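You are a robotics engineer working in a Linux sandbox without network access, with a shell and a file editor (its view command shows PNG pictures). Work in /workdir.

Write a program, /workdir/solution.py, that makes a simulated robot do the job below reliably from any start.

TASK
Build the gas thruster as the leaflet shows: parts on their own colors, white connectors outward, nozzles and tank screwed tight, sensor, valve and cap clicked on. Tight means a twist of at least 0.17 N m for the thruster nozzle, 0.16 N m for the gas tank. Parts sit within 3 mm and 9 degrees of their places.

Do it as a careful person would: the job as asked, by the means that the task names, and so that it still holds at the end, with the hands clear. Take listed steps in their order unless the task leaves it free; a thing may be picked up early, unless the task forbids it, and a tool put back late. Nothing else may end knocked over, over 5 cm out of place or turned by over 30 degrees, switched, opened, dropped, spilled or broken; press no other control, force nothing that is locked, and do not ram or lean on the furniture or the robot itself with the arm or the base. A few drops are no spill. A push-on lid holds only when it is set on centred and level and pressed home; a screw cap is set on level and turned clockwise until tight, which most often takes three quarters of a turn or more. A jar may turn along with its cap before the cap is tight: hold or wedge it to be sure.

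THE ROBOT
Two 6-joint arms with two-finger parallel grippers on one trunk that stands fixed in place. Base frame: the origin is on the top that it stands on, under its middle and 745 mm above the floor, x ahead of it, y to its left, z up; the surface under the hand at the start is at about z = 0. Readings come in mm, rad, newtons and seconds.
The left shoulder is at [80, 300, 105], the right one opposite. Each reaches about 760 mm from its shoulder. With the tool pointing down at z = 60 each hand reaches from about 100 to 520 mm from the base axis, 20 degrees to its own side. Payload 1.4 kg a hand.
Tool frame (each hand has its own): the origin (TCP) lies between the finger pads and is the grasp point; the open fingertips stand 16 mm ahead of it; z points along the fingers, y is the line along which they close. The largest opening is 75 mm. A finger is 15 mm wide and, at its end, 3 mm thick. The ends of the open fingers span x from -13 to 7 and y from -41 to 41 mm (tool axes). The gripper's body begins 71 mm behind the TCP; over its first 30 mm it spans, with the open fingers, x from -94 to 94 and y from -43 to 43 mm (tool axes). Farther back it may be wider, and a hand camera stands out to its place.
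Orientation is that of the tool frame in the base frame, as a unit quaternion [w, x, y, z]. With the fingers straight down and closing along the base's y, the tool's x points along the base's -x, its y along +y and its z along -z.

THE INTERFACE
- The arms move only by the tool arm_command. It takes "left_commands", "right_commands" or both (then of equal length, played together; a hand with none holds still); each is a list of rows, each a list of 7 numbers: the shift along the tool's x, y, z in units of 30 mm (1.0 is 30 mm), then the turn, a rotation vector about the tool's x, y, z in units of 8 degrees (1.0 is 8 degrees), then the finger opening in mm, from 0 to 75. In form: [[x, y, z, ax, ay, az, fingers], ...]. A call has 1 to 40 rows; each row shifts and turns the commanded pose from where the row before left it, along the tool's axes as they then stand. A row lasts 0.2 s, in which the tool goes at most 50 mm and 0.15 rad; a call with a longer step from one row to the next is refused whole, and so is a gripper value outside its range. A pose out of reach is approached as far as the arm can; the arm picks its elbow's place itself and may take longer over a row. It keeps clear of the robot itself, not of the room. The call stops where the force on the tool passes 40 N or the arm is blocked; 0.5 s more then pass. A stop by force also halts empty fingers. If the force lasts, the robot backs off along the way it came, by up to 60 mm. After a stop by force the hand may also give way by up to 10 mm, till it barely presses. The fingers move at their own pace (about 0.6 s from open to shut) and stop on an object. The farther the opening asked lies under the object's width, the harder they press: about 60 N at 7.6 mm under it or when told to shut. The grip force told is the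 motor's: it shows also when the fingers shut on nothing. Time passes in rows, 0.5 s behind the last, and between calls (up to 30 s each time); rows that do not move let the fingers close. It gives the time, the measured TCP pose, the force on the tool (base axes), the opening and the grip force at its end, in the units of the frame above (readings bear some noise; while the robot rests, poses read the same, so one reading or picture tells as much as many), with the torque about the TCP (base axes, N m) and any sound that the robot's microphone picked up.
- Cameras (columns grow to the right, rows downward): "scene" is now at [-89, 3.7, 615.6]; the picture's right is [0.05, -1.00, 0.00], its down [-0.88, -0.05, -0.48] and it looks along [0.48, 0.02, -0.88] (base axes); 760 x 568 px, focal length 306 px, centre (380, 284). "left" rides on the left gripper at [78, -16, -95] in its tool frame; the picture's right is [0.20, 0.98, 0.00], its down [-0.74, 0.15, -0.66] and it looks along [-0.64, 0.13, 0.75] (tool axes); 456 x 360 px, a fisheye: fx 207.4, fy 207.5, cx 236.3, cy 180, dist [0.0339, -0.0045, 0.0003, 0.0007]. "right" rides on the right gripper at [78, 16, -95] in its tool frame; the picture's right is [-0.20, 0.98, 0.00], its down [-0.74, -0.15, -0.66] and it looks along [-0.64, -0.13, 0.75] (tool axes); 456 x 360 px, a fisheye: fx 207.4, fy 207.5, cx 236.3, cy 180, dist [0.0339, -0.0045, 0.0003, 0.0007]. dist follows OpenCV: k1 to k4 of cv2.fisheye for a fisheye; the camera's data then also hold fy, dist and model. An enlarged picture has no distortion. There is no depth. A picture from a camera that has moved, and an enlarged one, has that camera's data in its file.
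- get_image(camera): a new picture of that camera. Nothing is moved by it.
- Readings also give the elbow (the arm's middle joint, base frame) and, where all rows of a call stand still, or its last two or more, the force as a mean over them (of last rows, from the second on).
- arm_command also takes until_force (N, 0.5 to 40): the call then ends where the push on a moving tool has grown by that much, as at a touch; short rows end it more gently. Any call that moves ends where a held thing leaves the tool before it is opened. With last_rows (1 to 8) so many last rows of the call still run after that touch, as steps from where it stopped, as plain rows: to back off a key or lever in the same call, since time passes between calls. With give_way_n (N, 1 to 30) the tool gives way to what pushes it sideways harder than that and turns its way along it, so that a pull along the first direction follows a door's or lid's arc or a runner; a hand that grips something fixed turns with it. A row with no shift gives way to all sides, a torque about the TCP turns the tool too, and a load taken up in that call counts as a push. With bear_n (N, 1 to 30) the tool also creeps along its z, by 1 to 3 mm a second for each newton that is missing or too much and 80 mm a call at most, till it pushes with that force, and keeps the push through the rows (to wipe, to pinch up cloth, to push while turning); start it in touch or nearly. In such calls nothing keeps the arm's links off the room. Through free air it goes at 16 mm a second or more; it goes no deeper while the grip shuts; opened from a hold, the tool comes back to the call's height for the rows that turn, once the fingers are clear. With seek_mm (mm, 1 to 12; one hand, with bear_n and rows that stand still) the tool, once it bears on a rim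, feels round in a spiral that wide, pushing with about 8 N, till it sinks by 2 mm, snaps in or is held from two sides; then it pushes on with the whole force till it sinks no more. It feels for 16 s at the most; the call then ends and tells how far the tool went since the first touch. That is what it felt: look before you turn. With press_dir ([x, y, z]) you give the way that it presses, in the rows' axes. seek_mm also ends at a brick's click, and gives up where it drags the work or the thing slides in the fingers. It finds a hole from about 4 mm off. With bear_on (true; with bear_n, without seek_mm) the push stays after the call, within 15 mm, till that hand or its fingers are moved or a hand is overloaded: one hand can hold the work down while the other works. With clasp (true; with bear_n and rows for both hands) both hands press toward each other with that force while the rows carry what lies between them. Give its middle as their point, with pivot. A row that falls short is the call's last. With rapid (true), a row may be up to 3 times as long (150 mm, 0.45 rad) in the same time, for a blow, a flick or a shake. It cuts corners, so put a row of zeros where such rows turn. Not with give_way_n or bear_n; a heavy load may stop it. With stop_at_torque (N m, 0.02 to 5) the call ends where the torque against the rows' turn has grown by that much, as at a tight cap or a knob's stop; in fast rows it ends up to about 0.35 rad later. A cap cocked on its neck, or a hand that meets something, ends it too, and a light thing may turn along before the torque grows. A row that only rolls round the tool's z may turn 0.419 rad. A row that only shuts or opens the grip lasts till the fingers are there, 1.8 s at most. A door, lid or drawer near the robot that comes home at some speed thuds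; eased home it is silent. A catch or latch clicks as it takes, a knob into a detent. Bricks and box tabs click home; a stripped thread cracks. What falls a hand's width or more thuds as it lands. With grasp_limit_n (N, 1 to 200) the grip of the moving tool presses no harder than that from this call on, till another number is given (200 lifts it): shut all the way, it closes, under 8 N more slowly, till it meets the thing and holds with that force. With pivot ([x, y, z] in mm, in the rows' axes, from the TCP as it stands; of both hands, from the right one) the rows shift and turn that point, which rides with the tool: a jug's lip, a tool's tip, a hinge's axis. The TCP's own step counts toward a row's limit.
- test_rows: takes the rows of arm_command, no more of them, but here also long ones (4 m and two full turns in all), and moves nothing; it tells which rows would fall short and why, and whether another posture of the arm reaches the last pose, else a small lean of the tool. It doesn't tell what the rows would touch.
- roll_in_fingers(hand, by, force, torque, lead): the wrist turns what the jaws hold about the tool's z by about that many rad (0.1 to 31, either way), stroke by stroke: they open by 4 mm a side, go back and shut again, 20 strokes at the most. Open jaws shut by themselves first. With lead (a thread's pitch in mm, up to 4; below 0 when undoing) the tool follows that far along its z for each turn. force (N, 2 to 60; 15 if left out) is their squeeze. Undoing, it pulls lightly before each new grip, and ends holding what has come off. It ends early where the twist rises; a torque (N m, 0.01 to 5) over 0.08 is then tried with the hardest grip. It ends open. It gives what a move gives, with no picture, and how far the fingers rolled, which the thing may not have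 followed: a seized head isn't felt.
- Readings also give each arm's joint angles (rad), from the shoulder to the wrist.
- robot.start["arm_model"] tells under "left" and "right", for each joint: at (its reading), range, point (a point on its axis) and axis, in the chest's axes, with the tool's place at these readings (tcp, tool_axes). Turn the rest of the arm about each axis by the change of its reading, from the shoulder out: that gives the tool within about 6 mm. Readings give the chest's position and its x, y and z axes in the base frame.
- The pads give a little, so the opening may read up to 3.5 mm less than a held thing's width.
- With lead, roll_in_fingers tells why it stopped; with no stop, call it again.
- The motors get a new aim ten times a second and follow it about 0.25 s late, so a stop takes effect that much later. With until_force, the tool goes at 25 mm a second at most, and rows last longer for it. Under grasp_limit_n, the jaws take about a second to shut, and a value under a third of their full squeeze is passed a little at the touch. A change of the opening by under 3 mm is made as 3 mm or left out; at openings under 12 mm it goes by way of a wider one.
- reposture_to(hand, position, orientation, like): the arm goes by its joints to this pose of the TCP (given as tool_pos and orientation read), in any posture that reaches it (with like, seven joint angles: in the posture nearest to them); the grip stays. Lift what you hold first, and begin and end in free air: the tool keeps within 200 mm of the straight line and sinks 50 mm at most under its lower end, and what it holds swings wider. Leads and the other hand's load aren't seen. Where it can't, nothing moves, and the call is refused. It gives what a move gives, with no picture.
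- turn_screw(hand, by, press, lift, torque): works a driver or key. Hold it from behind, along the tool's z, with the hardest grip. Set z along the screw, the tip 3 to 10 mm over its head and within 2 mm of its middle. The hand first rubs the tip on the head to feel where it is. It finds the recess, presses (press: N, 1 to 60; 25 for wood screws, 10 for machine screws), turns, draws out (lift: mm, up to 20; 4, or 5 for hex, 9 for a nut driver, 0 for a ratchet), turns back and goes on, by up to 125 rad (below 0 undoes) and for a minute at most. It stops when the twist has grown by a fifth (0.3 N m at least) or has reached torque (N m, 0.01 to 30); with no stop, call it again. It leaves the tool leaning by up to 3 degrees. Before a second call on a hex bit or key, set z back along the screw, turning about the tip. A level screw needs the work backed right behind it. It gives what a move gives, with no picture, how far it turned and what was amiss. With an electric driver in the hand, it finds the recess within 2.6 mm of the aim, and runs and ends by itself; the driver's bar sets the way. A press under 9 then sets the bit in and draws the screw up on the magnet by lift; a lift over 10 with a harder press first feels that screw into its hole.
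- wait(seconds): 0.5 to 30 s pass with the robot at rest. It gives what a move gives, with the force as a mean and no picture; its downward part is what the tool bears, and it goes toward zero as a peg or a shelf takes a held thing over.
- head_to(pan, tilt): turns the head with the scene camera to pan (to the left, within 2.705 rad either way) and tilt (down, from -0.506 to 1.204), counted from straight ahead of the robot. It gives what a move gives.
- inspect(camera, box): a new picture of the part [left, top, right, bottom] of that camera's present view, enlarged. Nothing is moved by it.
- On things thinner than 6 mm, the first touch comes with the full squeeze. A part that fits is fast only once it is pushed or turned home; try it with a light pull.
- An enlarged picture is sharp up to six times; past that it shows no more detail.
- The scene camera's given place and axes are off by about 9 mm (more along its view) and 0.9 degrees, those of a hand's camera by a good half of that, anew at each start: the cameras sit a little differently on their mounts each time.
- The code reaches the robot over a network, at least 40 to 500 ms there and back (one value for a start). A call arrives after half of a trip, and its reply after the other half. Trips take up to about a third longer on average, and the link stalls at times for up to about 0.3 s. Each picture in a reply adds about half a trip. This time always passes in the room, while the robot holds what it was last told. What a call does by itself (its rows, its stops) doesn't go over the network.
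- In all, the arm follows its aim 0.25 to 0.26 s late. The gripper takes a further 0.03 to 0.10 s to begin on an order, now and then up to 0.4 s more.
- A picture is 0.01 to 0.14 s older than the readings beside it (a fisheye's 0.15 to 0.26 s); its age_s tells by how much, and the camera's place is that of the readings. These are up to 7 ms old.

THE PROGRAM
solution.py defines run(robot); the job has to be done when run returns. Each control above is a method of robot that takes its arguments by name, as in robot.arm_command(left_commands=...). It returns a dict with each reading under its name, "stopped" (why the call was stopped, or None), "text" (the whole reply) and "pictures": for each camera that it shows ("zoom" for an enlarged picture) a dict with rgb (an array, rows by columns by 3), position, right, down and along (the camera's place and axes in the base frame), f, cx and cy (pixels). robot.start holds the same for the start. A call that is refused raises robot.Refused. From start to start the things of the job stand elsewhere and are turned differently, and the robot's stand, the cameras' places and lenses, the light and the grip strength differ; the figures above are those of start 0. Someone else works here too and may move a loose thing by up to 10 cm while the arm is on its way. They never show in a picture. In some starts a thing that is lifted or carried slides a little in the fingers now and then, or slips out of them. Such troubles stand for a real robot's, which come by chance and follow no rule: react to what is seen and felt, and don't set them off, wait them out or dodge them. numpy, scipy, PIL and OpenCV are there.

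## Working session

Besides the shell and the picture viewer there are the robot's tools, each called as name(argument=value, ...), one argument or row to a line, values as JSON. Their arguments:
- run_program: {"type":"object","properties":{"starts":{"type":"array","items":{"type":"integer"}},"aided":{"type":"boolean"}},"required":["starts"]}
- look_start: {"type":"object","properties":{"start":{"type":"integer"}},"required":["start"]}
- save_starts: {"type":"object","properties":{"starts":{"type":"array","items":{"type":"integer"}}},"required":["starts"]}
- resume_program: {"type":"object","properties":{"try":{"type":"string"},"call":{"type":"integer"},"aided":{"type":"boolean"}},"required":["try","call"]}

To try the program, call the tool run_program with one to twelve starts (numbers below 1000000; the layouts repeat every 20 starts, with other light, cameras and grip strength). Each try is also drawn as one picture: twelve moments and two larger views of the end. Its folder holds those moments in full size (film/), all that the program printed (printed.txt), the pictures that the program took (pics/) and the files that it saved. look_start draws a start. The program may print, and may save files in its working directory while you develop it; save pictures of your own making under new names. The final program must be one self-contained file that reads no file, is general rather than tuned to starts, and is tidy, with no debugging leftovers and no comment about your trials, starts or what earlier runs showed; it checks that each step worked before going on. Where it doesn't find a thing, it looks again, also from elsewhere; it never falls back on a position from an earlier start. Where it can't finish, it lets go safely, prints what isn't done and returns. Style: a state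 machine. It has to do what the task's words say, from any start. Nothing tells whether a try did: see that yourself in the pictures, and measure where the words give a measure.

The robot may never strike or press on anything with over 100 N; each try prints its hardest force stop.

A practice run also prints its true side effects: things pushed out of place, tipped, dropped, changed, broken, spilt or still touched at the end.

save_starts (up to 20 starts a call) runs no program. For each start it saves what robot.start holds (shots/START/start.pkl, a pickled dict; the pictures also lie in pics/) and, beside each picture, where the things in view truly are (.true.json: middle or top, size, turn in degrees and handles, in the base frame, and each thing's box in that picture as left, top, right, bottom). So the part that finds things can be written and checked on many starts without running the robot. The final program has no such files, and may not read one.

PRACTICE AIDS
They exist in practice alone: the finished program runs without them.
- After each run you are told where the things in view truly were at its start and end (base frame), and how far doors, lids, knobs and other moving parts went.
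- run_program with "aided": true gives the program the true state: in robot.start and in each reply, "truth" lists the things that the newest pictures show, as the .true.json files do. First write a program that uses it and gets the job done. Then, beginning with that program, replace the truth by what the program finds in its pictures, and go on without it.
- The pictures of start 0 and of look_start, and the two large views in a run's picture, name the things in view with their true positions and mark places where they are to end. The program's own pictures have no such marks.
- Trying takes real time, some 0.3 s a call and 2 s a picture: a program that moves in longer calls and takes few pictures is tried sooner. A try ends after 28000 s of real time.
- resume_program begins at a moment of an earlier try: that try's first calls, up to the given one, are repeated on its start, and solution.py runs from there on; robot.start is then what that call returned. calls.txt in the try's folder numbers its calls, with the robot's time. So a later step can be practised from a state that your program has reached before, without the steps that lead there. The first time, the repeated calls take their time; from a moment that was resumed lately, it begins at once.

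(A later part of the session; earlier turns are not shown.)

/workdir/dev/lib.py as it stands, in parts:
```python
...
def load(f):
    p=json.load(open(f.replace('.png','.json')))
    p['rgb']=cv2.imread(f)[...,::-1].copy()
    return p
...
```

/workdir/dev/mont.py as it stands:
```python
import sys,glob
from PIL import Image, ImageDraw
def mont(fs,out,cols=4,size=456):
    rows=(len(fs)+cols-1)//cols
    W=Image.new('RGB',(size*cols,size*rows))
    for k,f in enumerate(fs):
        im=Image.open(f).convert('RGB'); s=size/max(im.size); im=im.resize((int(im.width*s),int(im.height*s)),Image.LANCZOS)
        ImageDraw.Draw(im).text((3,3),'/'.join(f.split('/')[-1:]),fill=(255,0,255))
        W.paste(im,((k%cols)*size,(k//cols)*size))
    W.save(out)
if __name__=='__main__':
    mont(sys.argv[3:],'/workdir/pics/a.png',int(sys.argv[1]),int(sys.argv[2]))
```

run_program(
  starts=[20,7,14,17,8,6],
  aided=true,
)

```text
start 20: the program ran to its end; ended at 533 s after 240 calls; force stops 0; side effects: th coil1 is still touched; picture: runs/019_start20/film.png
truly, at the start (base frame, mm): thruster manifold middle [353.0, 74.0, 24.0], turned -91.0 degrees; blue valve coil middle [364.0, 248.0, 12.0], turned 1.0 degrees; blue valve coil middle [210.0, 10.0, 12.0], turned 163.0 degrees; green valve coil middle [465.0, 48.0, 12.0], turned 161.0 degrees; green valve coil middle [270.0, -259.0, 12.0], turned 58.0 degrees; bronze filter middle [425.0, 430.0, 18.0], turned -13.0 degrees; heater collar middle [441.0, -151.0, 14.0], turned -121.0 degrees; thruster nozzle middle [317.0, 300.0, 17.0], turned -169.0 degrees; thruster nozzle middle [245.0, 369.0, 17.0], turned 15.0 degrees; thruster nozzle middle [160.0, -58.0, 17.0], turned -139.0 degrees; thruster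 nozzle middle [424.0, -313.0, 17.0], turned -108.0 degrees; gas tank middle [155.0, -185.0, 49.0], turned 10.0 degrees; pressure sensor middle [482.0, 146.0, 17.0], turned 150.0 degrees; relief valve middle [380.0, 190.0, 14.0], turned -137.0 degrees; fill port cap middle [304.0, -82.0, 10.0], turned -146.0 degrees; leaflet middle [620.0, 101.0, 133.0], turned -89.0 degrees
truly, at the end (base frame, mm): thruster manifold middle [353.0, 74.0, 24.0], turned -91.0 degrees; blue valve coil middle [364.0, 248.0, 12.0], turned 1.0 degrees; blue valve coil middle [313.0, 146.0, 66.0], turned 89.0 degrees; green valve coil middle [465.0, 48.0, 12.0], turned 161.0 degrees; green valve coil middle [270.0, -259.0, 12.0], turned 58.0 degrees; bronze filter middle [425.0, 430.0, 18.0], turned -13.0 degrees; heater collar middle [441.0, -151.0, 14.0], turned -121.0 degrees; thruster nozzle middle [317.0, 300.0, 17.0], turned -169.0 degrees; thruster nozzle middle [245.0, 369.0, 17.0], turned 15.0 degrees; thruster nozzle middle [160.0, -58.0, 17.0], turned -139.0 degrees; thruster nozzle middle [424.0, -313.0, 17.0], turned -108.0 degrees; gas tank middle [155.0, -185.0, 49.0], turned 10.0 degrees; pressure sensor middle [482.0, 146.0, 17.0], turned 150.0 degrees; relief valve middle [380.0, 190.0, 14.0], turned -137.0 degrees; fill port cap middle [304.0, -82.0, 10.0], turned -146.0 degrees; leaflet middle [620.0, 101.0, 133.0], turned -89.0 degrees

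start 7: the program ran to its end; ended at 501 s after 264 calls; force stops 0; side effects: th coil3 is still touched; picture: runs/019_start7/film.png
truly, at the start (base frame, mm): thruster manifold middle [400.0, 210.0, 24.0], turned 9.0 degrees; blue valve coil middle [339.0, 595.0, 12.0], turned -39.0 degrees; blue valve coil middle [411.0, 349.0, 12.0], turned -101.0 degrees; green valve coil middle [239.0, 58.0, 12.0], turned 133.0 degrees; green valve coil middle [237.0, 129.0, 12.0], turned 9.0 degrees; bronze filter middle [263.0, 400.0, 18.0], turned 20.0 degrees; heater collar middle [111.0, -36.0, 14.0], turned 104.0 degrees; thruster nozzle middle [308.0, 93.0, 17.0], turned -139.0 degrees; thruster nozzle middle [382.0, 428.0, 17.0], turned 33.0 degrees; thruster nozzle middle [141.0, 103.0, 17.0], turned 148.0 degrees; thruster nozzle middle [368.0, 59.0, 17.0], turned 124.0 degrees; gas tank middle [454.0, 24.0, 49.0], turned -134.0 degrees; pressure sensor middle [496.0, 437.0, 17.0], turned -154.0 degrees; relief valve middle [261.0, 319.0, 14.0], turned -151.0 degrees; fill port cap middle [253.0, 197.0, 10.0], turned 120.0 degrees; leaflet middle [629.0, 170.0, 133.0], turned -90.0 degrees
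truly, at the end (base frame, mm): thruster manifold middle [399.0, 210.0, 24.0], turned 9.0 degrees; blue valve coil middle [339.0, 595.0, 12.0], turned -39.0 degrees; blue valve coil middle [411.0, 349.0, 12.0], turned -101.0 degrees; green valve coil middle [239.0, 58.0, 12.0], turned 133.0 degrees; green valve coil middle [464.0, 262.0, 67.0], turned 8.0 degrees; bronze filter middle [263.0, 400.0, 18.0], turned 20.0 degrees; heater collar middle [111.0, -36.0, 14.0], turned 104.0 degrees; thruster nozzle middle [308.0, 93.0, 17.0], turned -139.0 degrees; thruster nozzle middle [382.0, 428.0, 17.0], turned 33.0 degrees; thruster nozzle middle [141.0, 103.0, 17.0], turned 148.0 degrees; thruster nozzle middle [368.0, 59.0, 17.0], turned 124.0 degrees; gas tank middle [454.0, 24.0, 49.0], turned -134.0 degrees; pressure sensor middle [496.0, 437.0, 17.0], turned -154.0 degrees; relief valve middle [261.0, 319.0, 14.0], turned -151.0 degrees; fill port cap middle [253.0, 197.0, 10.0], turned 120.0 degrees; leaflet middle [629.0, 170.0, 133.0], turned -90.0 degrees

start 14: the program ran to its end; ended at 544 s after 245 calls; force stops 0; side effects: th coil2 is still touched; picture: runs/019_start14/film.png
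truly, at the start (base frame, mm): thruster manifold middle [344.0, -141.0, 24.0], turned -43.0 degrees; blue valve coil middle [301.0, 77.0, 12.0], turned 60.0 degrees; blue valve coil middle [361.0, -16.0, 12.0], turned -135.0 degrees; green valve coil middle [243.0, -255.0, 12.0], turned 105.0 degrees; green valve coil middle [276.0, -376.0, 12.0], turned 150.0 degrees; bronze filter middle [144.0, -118.0, 18.0], turned 154.0 degrees; heater collar middle [509.0, -286.0, 14.0], turned -105.0 degrees; thruster nozzle middle [179.0, 227.0, 17.0], turned 5.0 degrees; thruster nozzle middle [247.0, -36.0, 17.0], turned -90.0 degrees; thruster nozzle middle [337.0, -387.0, 17.0], turned -128.0 degrees; thruster nozzle middle [380.0, -316.0, 17.0], turned 160.0 degrees; gas tank middle [604.0, -350.0, 49.0], turned -120.0 degrees; pressure sensor middle [106.0, -80.0, 17.0], turned 57.0 degrees; relief valve middle [292.0, -15.0, 14.0], turned -66.0 degrees; fill port cap middle [207.0, -59.0, 10.0], turned -38.0 degrees; leaflet middle [551.0, 40.0, 133.0], turned -49.0 degrees
truly, at the end (base frame, mm): thruster manifold middle [345.0, -141.0, 24.0], turned -43.0 degrees; blue valve coil middle [301.0, 77.0, 12.0], turned 60.0 degrees; blue valve coil middle [361.0, -16.0, 12.0], turned -135.0 degrees; green valve coil middle [367.0, -220.0, 68.0], turned -42.0 degrees; green valve coil middle [276.0, -376.0, 12.0], turned 150.0 degrees; bronze filter middle [144.0, -118.0, 18.0], turned 154.0 degrees; heater collar middle [509.0, -286.0, 14.0], turned -105.0 degrees; thruster nozzle middle [179.0, 227.0, 17.0], turned 5.0 degrees; thruster nozzle middle [247.0, -36.0, 17.0], turned -90.0 degrees; thruster nozzle middle [337.0, -387.0, 17.0], turned -128.0 degrees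; thruster nozzle middle [380.0, -316.0, 17.0], turned 160.0 degrees; gas tank middle [604.0, -350.0, 49.0], turned -120.0 degrees; pressure sensor middle [106.0, -80.0, 17.0], turned 57.0 degrees; relief valve middle [292.0, -15.0, 14.0], turned -66.0 degrees; fill port cap middle [207.0, -59.0, 10.0], turned -38.0 degrees; leaflet middle [551.0, 40.0, 133.0], turned -49.0 degrees

start 17: the program ran to its end; ended at 523 s after 277 calls; force stops 0; side effects: th coil0 is still touched; picture: runs/019_start17/film.png
truly, at the start (base frame, mm): thruster manifold middle [435.0, -131.0, 24.0], turned -99.0 degrees; blue valve coil middle [264.0, -198.0, 12.0], turned -6.0 degrees; blue valve coil middle [387.0, -284.0, 12.0], turned 43.0 degrees; green valve coil middle [605.0, -221.0, 12.0], turned -154.0 degrees; green valve coil middle [562.0, -519.0, 12.0], turned 5.0 degrees; bronze filter middle [268.0, 16.0, 18.0], turned -102.0 degrees; heater collar middle [473.0, -415.0, 14.0], turned -60.0 degrees; thruster nozzle middle [385.0, 134.0, 17.0], turned -65.0 degrees; thruster nozzle middle [165.0, -138.0, 17.0], turned -154.0 degrees; thruster nozzle middle [556.0, -277.0, 17.0], turned 171.0 degrees; thruster nozzle middle [712.0, -307.0, 17.0], turned -96.0 degrees; gas tank middle [296.0, -361.0, 49.0], turned -12.0 degrees; pressure sensor middle [319.0, -217.0, 17.0], turned -79.0 degrees; relief valve middle [224.0, -103.0, 14.0], turned -141.0 degrees; fill port cap middle [611.0, -301.0, 10.0], turned -130.0 degrees; leaflet middle [607.0, -1.0, 133.0], turned -45.0 degrees
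truly, at the end (base frame, mm): thruster manifold middle [435.0, -131.0, 24.0], turned -99.0 degrees; blue valve coil middle [399.0, -61.0, 64.0], turned 82.0 degrees; green valve coil middle [605.0, -221.0, 12.0], turned -154.0 degrees; green valve coil middle [562.0, -519.0, 12.0], turned 5.0 degrees; bronze filter middle [268.0, 16.0, 18.0], turned -102.0 degrees; heater collar middle [473.0, -415.0, 14.0], turned -60.0 degrees; thruster nozzle middle [385.0, 134.0, 17.0], turned -65.0 degrees; thruster nozzle middle [165.0, -138.0, 17.0], turned -154.0 degrees; thruster nozzle middle [556.0, -277.0, 17.0], turned 171.0 degrees; thruster nozzle middle [712.0, -307.0, 17.0], turned -96.0 degrees; gas tank middle [296.0, -361.0, 49.0], turned -12.0 degrees; pressure sensor middle [319.0, -217.0, 17.0], turned -79.0 degrees; relief valve middle [224.0, -103.0, 14.0], turned -141.0 degrees; fill port cap middle [611.0, -301.0, 10.0], turned -130.0 degrees; leaflet middle [607.0, -1.0, 133.0], turned -45.0 degrees

start 8: the program ran to its end; ended at 523 s after 249 calls; force stops 0; side effects: th coil1 is still touched; picture: runs/019_start8/film.png
truly, at the start (base frame, mm): thruster manifold middle [302.0, -285.0, 24.0], turned 126.0 degrees; blue valve coil middle [229.0, -29.0, 12.0], turned -95.0 degrees; blue valve coil middle [259.0, 26.0, 12.0], turned 42.0 degrees; green valve coil middle [445.0, -98.0, 12.0], turned 161.0 degrees; green valve coil middle [452.0, -530.0, 12.0], turned 12.0 degrees; bronze filter middle [462.0, -214.0, 18.0], turned 130.0 degrees; heater collar middle [667.0, -307.0, 14.0], turned 166.0 degrees; thruster nozzle middle [400.0, -148.0, 17.0], turned -70.0 degrees; thruster nozzle middle [241.0, -170.0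, 17.0], turned -133.0 degrees; thruster nozzle middle [529.0, -255.0, 17.0], turned -33.0 degrees; thruster nozzle middle [386.0, -196.0, 17.0], turned -43.0 degrees; gas tank middle [564.0, -427.0, 49.0], turned -1.0 degrees; pressure sensor middle [371.0, -50.0, 17.0], turned -5.0 degrees; relief valve middle [308.0, 77.0, 14.0], turned 0.0 degrees; fill port cap middle [469.0, -366.0, 10.0], turned 86.0 degrees; leaflet middle [602.0, -6.0, 133.0], turned -46.0 degrees
truly, at the end (base frame, mm): thruster manifold middle [302.0, -286.0, 24.0], turned 126.0 degrees; blue valve coil middle [229.0, -29.0, 12.0], turned -95.0 degrees; blue valve coil middle [309.0, -366.0, 71.0], turned -54.0 degrees; green valve coil middle [445.0, -98.0, 12.0], turned 161.0 degrees; bronze filter middle [462.0, -214.0, 18.0], turned 130.0 degrees; heater collar middle [667.0, -307.0, 14.0], turned 166.0 degrees; thruster nozzle middle [400.0, -148.0, 17.0], turned -70.0 degrees; thruster nozzle middle [241.0, -170.0, 17.0], turned -133.0 degrees; thruster nozzle middle [529.0, -255.0, 17.0], turned -33.0 degrees; thruster nozzle middle [386.0, -196.0, 17.0], turned -43.0 degrees; gas tank middle [564.0, -427.0, 49.0], turned -1.0 degrees; pressure sensor middle [371.0, -50.0, 17.0], turned -5.0 degrees; relief valve middle [308.0, 77.0, 14.0], turned 0.0 degrees; fill port cap middle [469.0, -366.0, 10.0], turned 86.0 degrees

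start 6: the program ran to its end; ended at 516 s after 250 calls; force stops 0; side effects: th coil0 is still touched; picture: runs/019_start6/film.png
truly, at the start (base frame, mm): thruster manifold middle [178.0, 125.0, 24.0], turned 47.0 degrees; blue valve coil middle [435.0, 76.0, 12.0], turned -103.0 degrees; blue valve coil middle [310.0, 300.0, 12.0], turned 155.0 degrees; green valve coil middle [164.0, -241.0, 12.0], turned -111.0 degrees; green valve coil middle [346.0, -332.0, 12.0], turned 118.0 degrees; bronze filter middle [328.0, 383.0, 18.0], turned -131.0 degrees; heater collar middle [124.0, -163.0, 14.0], turned -160.0 degrees; thruster nozzle middle [377.0, 266.0, 17.0], turned 172.0 degrees; thruster nozzle middle [313.0, 546.0, 17.0], turned 173.0 degrees; thruster nozzle middle [342.0, 42.0, 17.0], turned -85.0 degrees; thruster nozzle middle [362.0, 121.0, 17.0], turned 131.0 degrees; gas tank middle [464.0, -213.0, 49.0], turned 180.0 degrees; pressure sensor middle [446.0, 278.0, 17.0], turned -142.0 degrees; fill port cap middle [334.0, -225.0, 10.0], turned -105.0 degrees; leaflet middle [579.0, 103.0, 133.0], turned -89.0 degrees; yellow plug middle [243.0, -588.0, 7.0], turned -90.0 degrees
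truly, at the end (base frame, mm): thruster manifold middle [178.0, 125.0, 24.0], turned 47.0 degrees; blue valve coil middle [167.0, 45.0, 67.0], turned -133.0 degrees; blue valve coil middle [310.0, 300.0, 12.0], turned 155.0 degrees; green valve coil middle [164.0, -241.0, 12.0], turned -111.0 degrees; green valve coil middle [346.0, -332.0, 12.0], turned 118.0 degrees; bronze filter middle [328.0, 383.0, 18.0], turned -131.0 degrees; heater collar middle [124.0, -163.0, 14.0], turned -160.0 degrees; thruster nozzle middle [377.0, 266.0, 17.0], turned 172.0 degrees; thruster nozzle middle [313.0, 546.0, 17.0], turned 173.0 degrees; thruster nozzle middle [342.0, 42.0, 17.0], turned -85.0 degrees; thruster nozzle middle [362.0, 121.0, 17.0], turned 131.0 degrees; gas tank middle [464.0, -213.0, 49.0], turned 180.0 degrees; pressure sensor middle [446.0, 278.0, 17.0], turned -142.0 degrees; fill port cap middle [334.0, -225.0, 10.0], turned -105.0 degrees; yellow plug middle [243.0, -588.0, 7.0], turned -90.0 degrees; leaflet middle [579.0, 103.0, 133.0], turned -89.0 degrees
Trouble: the blue coil is not where it was.
Trouble: the left arm cannot reach that far.
```

```bash
cd /workdir; cat > dev/a20.py <<'E'
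import pickle,glob,sys,numpy as np,collections
np.set_printoptions(precision=1,suppress=True,linewidth=200)
R=collections.defaultdict(list);L=collections.defaultdict(list)
for f in sorted(glob.glob(f'runs/{sys.argv[1]}_*/rec.pkl')):
    rec=pickle.load(open(f,'rb')); s=f.split('/')[1][9:]
    line=''
    for r in rec:
        n=len(r['rim'])-1; ok='ledge' in r
        if n: R[r['A'],r['d']].append(n if ok else 9)
        m=len(r['ledge'])-1 if ok else -1
        if m>0: L[r['A'],r['d']].append(m if r['ledge'][-1][2]<21.8 else 9)
        line+=f" {n if ok else 'X'}/{m if ok else '-'}"
    print(s,line,'drift',np.abs([r['drift'][[0,1,5]] for r in rec]).max(0))
for k in sorted(R): print(k,'rim',R[k],'ledge',L[k])
E
python3 dev/a20.py 019; python3 - <<'E'
import pickle,numpy as np
np.set_printoptions(precision=1,suppress=True,linewidth=200)
for s in (20,17):
  rec=pickle.load(open(f'/workdir/runs/019_start{s}/rec.pkl','rb'))
  for r in rec[:12]: print(s,r['A'],r['d'],*r['rim'],'|',*r.get('ledge',[]))
E
```

```text
14  1/0 1/0 0/1 0/1 3/1 1/1 1/0 1/1 2/1 1/3 1/0 0/1 3/3 3/0 1/0 2/1 1/1 1/1 1/3 3/2 drift [0.5 1.  0.2]
17  1/3 1/1 X/- 3/3 0/3 0/1 X/- 0/1 1/1 3/0 0/1 0/1 1/1 1/1 1/1 0/3 0/1 1/1 3/3 1/3 drift [0.6 0.6 0.2]
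20  1/0 X/- 1/0 X/- 2/1 X/- X/- 1/1 0/1 0/0 X/- 0/1 1/0 0/0 1/0 0/0 0/2 X/- 3/0 1/0 1/1 X/- drift [0.3 1.1 0.1]
6  1/3 1/1 1/1 3/0 1/0 0/0 3/3 1/0 1/1 0/3 0/2 0/1 1/0 1/1 1/1 1/3 1/3 X/- 3/0 2/0 drift [0.6 0.7 0.2]
7  1/0 1/0 0/1 1/1 0/1 1/1 1/3 0/0 0/1 0/3 3/3 1/1 1/1 1/0 1/1 X/- 3/0 1/0 1/0 1/1 1/0 3/3 X/- drift [0.4 0.7 0.2]
8  0/0 1/0 1/1 0/0 0/1 1/0 1/0 1/0 1/0 0/2 0/1 1/1 1/2 1/0 2/1 1/1 1/1 1/1 1/2 3/2 2/1 1/2 drift [0.4 0.6 0.2]
(3, 3) rim [1, 1, 3, 1, 1, 9, 1, 3, 1, 9, 1, 3, 1, 3, 1, 3, 1, 1, 1, 1, 1, 1, 1] ledge [3, 3, 3, 1, 3, 3, 3, 3, 1, 2, 2]
(3, 5) rim [1, 2, 3, 3, 9, 9, 3, 1, 1, 9, 3, 1, 1] ledge [1, 3, 1, 3, 3, 9, 3, 1, 3, 3, 2, 1, 2]
(5, 3) rim [1, 1, 3, 3, 1, 1, 1, 9, 1, 1, 1, 1, 1, 2, 1, 1, 1, 1, 1, 1, 3] ledge [1, 2, 1, 1, 1, 3, 1, 1, 1, 1, 2]
(5, 5) rim [3, 1, 1, 2, 9, 1, 1, 3, 3, 9, 1] ledge [1, 1, 9, 1, 1, 1, 2, 2, 3, 1, 9, 1, 1, 1]
(7, 3) rim [2, 1, 9, 1, 1, 1, 1, 1, 1, 1, 1, 1, 1, 1, 1, 2, 2] ledge [1, 1, 1, 1, 1, 1, 1, 1, 1, 1, 1, 1, 1, 1, 1]
(7, 5) rim [1, 1, 1, 9, 9, 9, 1, 1, 1, 1, 1, 1] ledge [1, 1, 1, 1, 1, 1, 1, 1, 1, 1, 1, 1]
20 3 3 [-0.1 -0.3 32.4 -0.9  0.2 -2.4] [-0.7 -0.5 29.5 -0.4  0.5 -0.1] | [-0.7 -0.6 20.9 -0.3  0.7 -1.8]
20 5 3 [ 1.8 -0.4 32.3 -0.6  0.7 -2.3] [ 2.7  0.5 32.1 -1.4 -0.3 -2.9] [ 2.9  0.  32.3 -1.7  0.3 -3.1] [ 3.5 -0.2 32.2 -2.2  0.5 -4.9] |
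20 7 3 [ 2.   0.1 32.5 -2.9 -0.2 -2.5] [-0.5 -0.7 27.7 -0.6  0.5  1.8] | [-0.1 -1.8 21.1 -0.9  1.7 -2. ]
20 3 5 [ 1.3  0.1 32.  -1.2 -0.  -4. ] [ 1.6  0.9 32.1 -1.4 -0.8 -5. ] [ 1.8  1.  32.1 -1.5 -0.9 -5. ] [ 2.2  2.3 32.2 -2.  -2.2 -5.1] |
20 5 5 [ 1.5 -1.1 32.1 -2.6 -0.4 -4. ] [ 1.4 -0.  32.2 -2.2 -1.4 -5.1] [-0.3 -1.  26.6 -0.7 -0.4  0.7] | [ 0.1 -1.  21.8 -1.1 -0.3 -2.8] [-0.5 -0.9 15.8 -0.5 -0.3  1. ]
20 7 5 [ 1.5  0.9 32.2 -1.6  0.7 -4.2] [ 3.5  3.6 32.3 -3.4 -2.  -5.1] [ 2.9  2.6 32.  -2.7 -1.  -4.7] [ 3.1  1.7 32.1 -2.9 -0.2 -5.1] |
20 3 3 [ 2.   0.  32.5 -1.7 -0.6 -2.4] [ 2.3  0.4 32.5 -2.1 -0.9 -3.1] [ 2.5  0.4 32.5 -2.3 -0.8 -3. ] [ 1.6  0.9 32.3 -1.3 -1.4 -4.7] |
20 5 3 [-0.4 -0.4 31.1 -1.3 -0.7 -1.1] [-1.4 -0.9 26.9 -0.5 -0.   1.3] | [-0.6 -0.9 23.2 -1.2 -0.  -4.2] [-0.4 -0.7 19.4 -1.4 -0.2  0.9]
20 7 3 [ 0.3 -0.5 30.1 -0.6 -0.3 -0.1] | [ 0.4 -1.1 22.9 -0.7  0.5 -3.8] [ 0.1 -0.4 18.3 -0.4  0.   1.6]
20 3 5 [-0.7 -0.7 27.5 -0.9  0.4  0.6] | [ 0.1 -0.4 19.9 -1.5  0.1 -0.8]
20 5 5 [ 2.2  0.1 32.3 -0.9  0.3 -4.3] [ 2.8  1.6 32.1 -1.4 -1.  -4.7] [ 2.5  1.2 32.1 -1.1 -0.7 -5. ] [ 2.1  2.8 32.3 -0.6 -2.2 -5.2] |
20 7 5 [-0.5 -0.6 29.4 -1.4 -0.3 -1.4] | [-0.7 -1.1 23.3 -1.3  0.4 -4.2] [-0.8 -0.8 17.1 -1.2  0.3  1.2]
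17 3 3 [-0.7  0.3 32.7  1.1 -0.8 -2.7] [ 0.5  0.4 28.6 -0.1 -1.   1. ] | [ 0.4  0.5 23.2 -0.2 -1.2 -4.2] [ 0.6  0.2 23.4 -0.3 -0.9 -3.1] [ 0.5  0.2 23.4 -0.3 -0.8 -3. ] [-0.1  0.4 14.6  0.1 -1.2  3.7]
17 5 3 [-0.7  0.4 32.   0.6  1.2 -2. ] [-0.8  1.  25.2  0.8  0.4  3.8] | [-0.9  1.8 22.9  0.9 -0.4 -3.9] [-0.2  0.6 17.   0.   0.7  2.9]
17 7 3 [ 0.8 -1.4 31.8  1.1  0.2 -1.9] [-0.1 -1.9 32.   2.   0.6 -3.1] [ 2.8 -0.5 32.2 -0.8 -0.7 -3.2] [ 2.2 -0.9 31.9 -0.1 -0.4 -4.8] |
17 3 5 [-0.8 -0.3 32.3  0.2  0.4 -4.3] [-1.  -0.4 32.   0.5  0.6 -4.7] [-0.9 -0.5 32.1  0.4  0.6 -5.1] [-1.4  0.9 28.2  0.8 -0.8 -1.1] | [-1.1  1.  23.4  0.4 -1.  -4.4] [-1.   0.7 23.3  0.4 -0.6 -4.9] [-0.9  0.6 23.4  0.3 -0.6 -5.1] [-1.  -0.2 18.9  0.2  0.2 -0.5]
17 5 5 [ 1.   0.4 29.7  1.6 -0.  -1.7] | [ 1.6  0.  22.8  0.8  0.1 -3.8] [ 0.8  0.6 23.   1.6 -0.5 -5.2] [ 0.9  0.4 23.   1.5 -0.3 -5. ] [ 1.3 -0.2 22.8  1.2  0.3 -4.7]
17 7 5 [-0.4  1.5 27.9  1.2  0.1  0.1] | [ 0.7  0.6 22.8  0.1  0.9 -3.8] [-0.1  1.  15.2  0.7  0.4  2.6]
17 3 3 [ 2.3  0.6 33.2  1.2 -0.7 -3.2] [ 2.8  0.  32.2  0.7 -0.1 -2. ] [ 2.7  0.1 32.1  0.8 -0.2 -2.9] [ 1.6 -3.  31.8  1.9  2.8 -4.6] |
17 5 3 [-0.9  0.9 28.4  0.1  0.2  1.6] | [-1.2  1.4 23.3  0.4 -0.3 -4.3] [-1.3  0.4 19.8  0.4  0.5  0.5]
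17 7 3 [-0.   0.9 32.2  2.1  0.1 -2.3] [ 0.3  1.1 29.   1.7 -0.1  0.2] | [ 0.3  0.9 23.1  1.6 -0.1 -4.1] [-0.3  1.2 17.2  2.1 -0.5  2.9]
17 3 5 [-0.2 -0.8 32.2  2.5  0.2 -4.2] [-0.5 -0.2 31.8  2.8 -0.4 -4.6] [-0.3 -0.9 31.8  2.7  0.2 -4.9] [-0.6  0.  27.7  2.9 -0.7 -1. ] | [-0.1  0.5 21.6  2.4 -1.2 -2.6]
17 5 5 [ 0.5  1.4 30.4  3.1  0.6 -2.4] | [ 0.9  1.5 23.3  2.5  0.3 -4.3] [ 0.3  0.3 17.7  3.1  1.4  0.6]
17 7 5 [-1.5  2.1 28.1  3.   0.  -0.1] | [-1.1  1.3 23.2  2.6  0.8 -4.2] [-1.2  2.1 17.4  2.6 -0.2  0.8]
```

```bash
cd /workdir; sed -n '76,79p;140,153p;205,260p' runs/018_start12/log.txt | grep -v "get_image\|== LOOK\|== CHOOSE" | cut -c1-170; python3 - <<'E'
import json,glob
last=None
for f in sorted(glob.glob('/workdir/runs/018_start12/t_*.json')):
    for t in json.load(open(f)):
        if t['name']=='leaflet':
            if last is None or abs(t['centre'][1]-last)>3: print(f[-9:],t['centre'],t['yaw'])
            last=t['centre'][1]
E
python3 dev/mont.py 3 456 runs/018_start12/o_0144.jpg runs/018_start12/o_0148.jpg runs/018_start12/o_0440.jpg
```

```text
[153 198s] true manifold off [-1.22 -0.71  0.81]
[153 198s] new blue valve coil [172.0, 185.0, 12.0]
[153 198s] plan_leg 1.1s green coil l tilt0 lev14 spin180 at[ 152. -108.] c0.9 -> l tilt0 lev14 spin180 at[269. 151.] c2.2 SEAT
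[290 378s] == INSERT
[291 378s] check_load blue coil s0.72 n75 gap 31.9 change [0.16 0.01 0.09 0.22 1.24 0.02]
[292 378s] check l manifold s0.88 n412 moved [0.23 0.83 0.28] local [ 0.4   0.23  0.2  -0.05 -0.    0.21]
[294 380s] check_load blue coil s0.76 n80 gap 31.9 change [-0.28  0.07  0.02 -0.12 -1.38  0.12]
[295 380s] check l manifold s0.87 n406 moved [ 0.14 -0.01  0.05] local [ 0.25 -0.13  0.62 -0.12  0.03  0.11]
[297 382s] check_load blue coil s0.79 n83 gap 31.9 change [-0.01 -0.03  0.07  0.06  0.03  0.01]
[298 382s] check l manifold s0.88 n411 moved [-0.12 -0.13 -0.05] local [-0.39 -0.49  0.22  0.02 -0.03 -0.17]
[307 391s] sink to 30.5 () {'play': 0.55} calls 8 foot [ 0.06  0.1  30.23] lead [1.23 0.64 1.91] F [ 1.5 -1.5  0.7] Tz 0.05
[319 402s] sink to -3.0 (12.0,) {'patience': 0} calls 12 foot [ 0.49 -0.66  2.38] lead [  0.07   1.67 -11.96] F [-0.7 -0.4  6. ] Tz 0.11
[320 406s] stir 3.0 moved [0.   0.19 0.08]
[321 407s] sink to -3.0 (12.0,) {'patience': 0} calls 1 foot [ 0.53 -0.05  2.44] lead [ -0.11   1.37 -12.  ] F [ 5.4 -3.1  7.6] Tz 0.02
[322 411s] stir 3.0 moved [-0.16  0.06  0.  ]
[322 411s] TROUBLE the blue coil jams 2 mm over its seat
[322 411s] == RECOVER
[438 553s] true manifold off [-2.07  0.98  0.38]
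[438 553s] plan_leg 0.2s blue coil l tilt27 lev14 spin270 across at[572. 369.] c3.7 -> l tilt27 lev14 spin270 across at[394. 152.] c8.1 SEAT
[438 553s] == FETCH
[440 557s] check FAILED: the blue coil is not where it was s0.25 n29
[440 557s] TROUBLE the blue coil is not where it was
[440 557s] == RECOVER
[445 566s] true manifold off [-2.07  0.98  0.38]
[445 566s] new blue valve coil [568.0, 372.0, 12.0]
[445 566s] plan_leg 3.7s blue coil l tilt-18 lev14 spin90 across slant at[572. 369.] c6.9 -> l tilt-18 lev14 spin90 across at[394. 152.] c6.6 SEAT
[445 566s] == FETCH
[447 575s] TROUBLE the left arm fell short
[447 575s] == RECOVER
[449 577s] TROUBLE the left arm cannot reach that far
[449 577s] == RECOVER
[451 582s] true manifold off [-2.07  0.98  0.38]
[451 582s] plan_leg 4.2s blue coil l tilt18 lev14 spin270 across slant at[572. 369.] c7.1 -> l tilt18 lev14 spin270 across at[394. 152.] c6.5 SEAT
[451 582s] == FETCH
[453 589s] check l blue coil s0.82 n115 moved [ 3.78  0.92 -0.09] local [ 0.38  0.25 -0.35  0.11  0.45 -0.02]
[461 600s] TROUBLE the blue coil or something by it is in the way of the fingers
[461 600s] == RECOVER
[463 603s] TROUBLE the left arm cannot reach that far
[463 603s] == RECOVER
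[465 607s] true manifold off [-1.86  0.93  0.34]
[465 607s] new blue valve coil [568.0, 372.0, 12.0]
[465 607s] plan_leg 4.6s blue coil l tilt27 lev14 spin180 at[572. 369.] c1.7 -> l tilt27 lev14 spin180 at[ 100. -120.] c1.8 STOP
[465 607s] == FETCH
[467 615s] check l blue coil s0.81 n123 moved [ 2.25  0.85 -0.09] local [ 0.21 -0.06 -0.11 -0.09 -0.2  -0.01]
[473 622s] close_on gap 23.4 grip vs plan [ 0.03 -0.   -0.1 ]
[476 625s] check_load blue coil s0.68 n69 gap 23.4 change [-2.23 -0.04  1.4  -0.41 -0.57 -0.57]
[476 625s] == SET_ASIDE
[481 637s] sink to -6 () {'patience': 0} calls 2 foot [-1.23  0.04  2.67] lead [ 3.72  0.3  -4.68] F [-1.4 -4.5  3.5] Tz 0.04
[485 641s] check l blue coil s0.80 n123 moved [-0.7  -0.13 -0.45] local [ 0.11  0.01 -0.18 -0.4  -0.6  -0.16]
[487 646s] true manifold off [-1.81  0.91  0.33]
[487 646s] new fill port cap [391.0, 0.0, 10.0]
[487 646s] plan_leg 0.4s blue coil l tilt18 lev14 spin0 at[ 101. -120.] c1.5 -> l tilt18 lev14 spin0 at[393. 152.] c4.4 SEAT
[487 646s] == FETCH
[489 653s] check l blue coil s0.88 n118 moved [-0.39  0.21  0.11] local [-0.91  0.11 -0.84 -0.17  0.74  0.1 ]
[496 662s] close_on gap 23.6 grip vs plan [ 0.08 -0.    0.11]
[499 664s] check_load blue coil s0.80 n66 gap 23.6 change [-1.54  0.16  1.76  0.33 -1.1   0.53]
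[499 664s] == CARRY
[500 672s] == INSERT
[501 672s] check_load blue coil s0.94 n82 gap 23.6 change [ 0.44  0.2   1.29 -0.86 -0.46 -0.88]
[502 672s] check l manifold s0.89 n384 moved [ 0.54  0.53 -0.12] local [ 0.25  0.5  -0.4  -0.09  0.04 -0.11]
0030.json [547.0, 98.0, 133.0] -86.0
0440.json [569.0, 88.0, 133.0] -91.0
0453.json [586.0, 71.0, 133.0] -95.0
0485.json [518.0, -219.0, 133.0] -71.0
0796.json [524.0, -248.0, 133.0] -68.0
```

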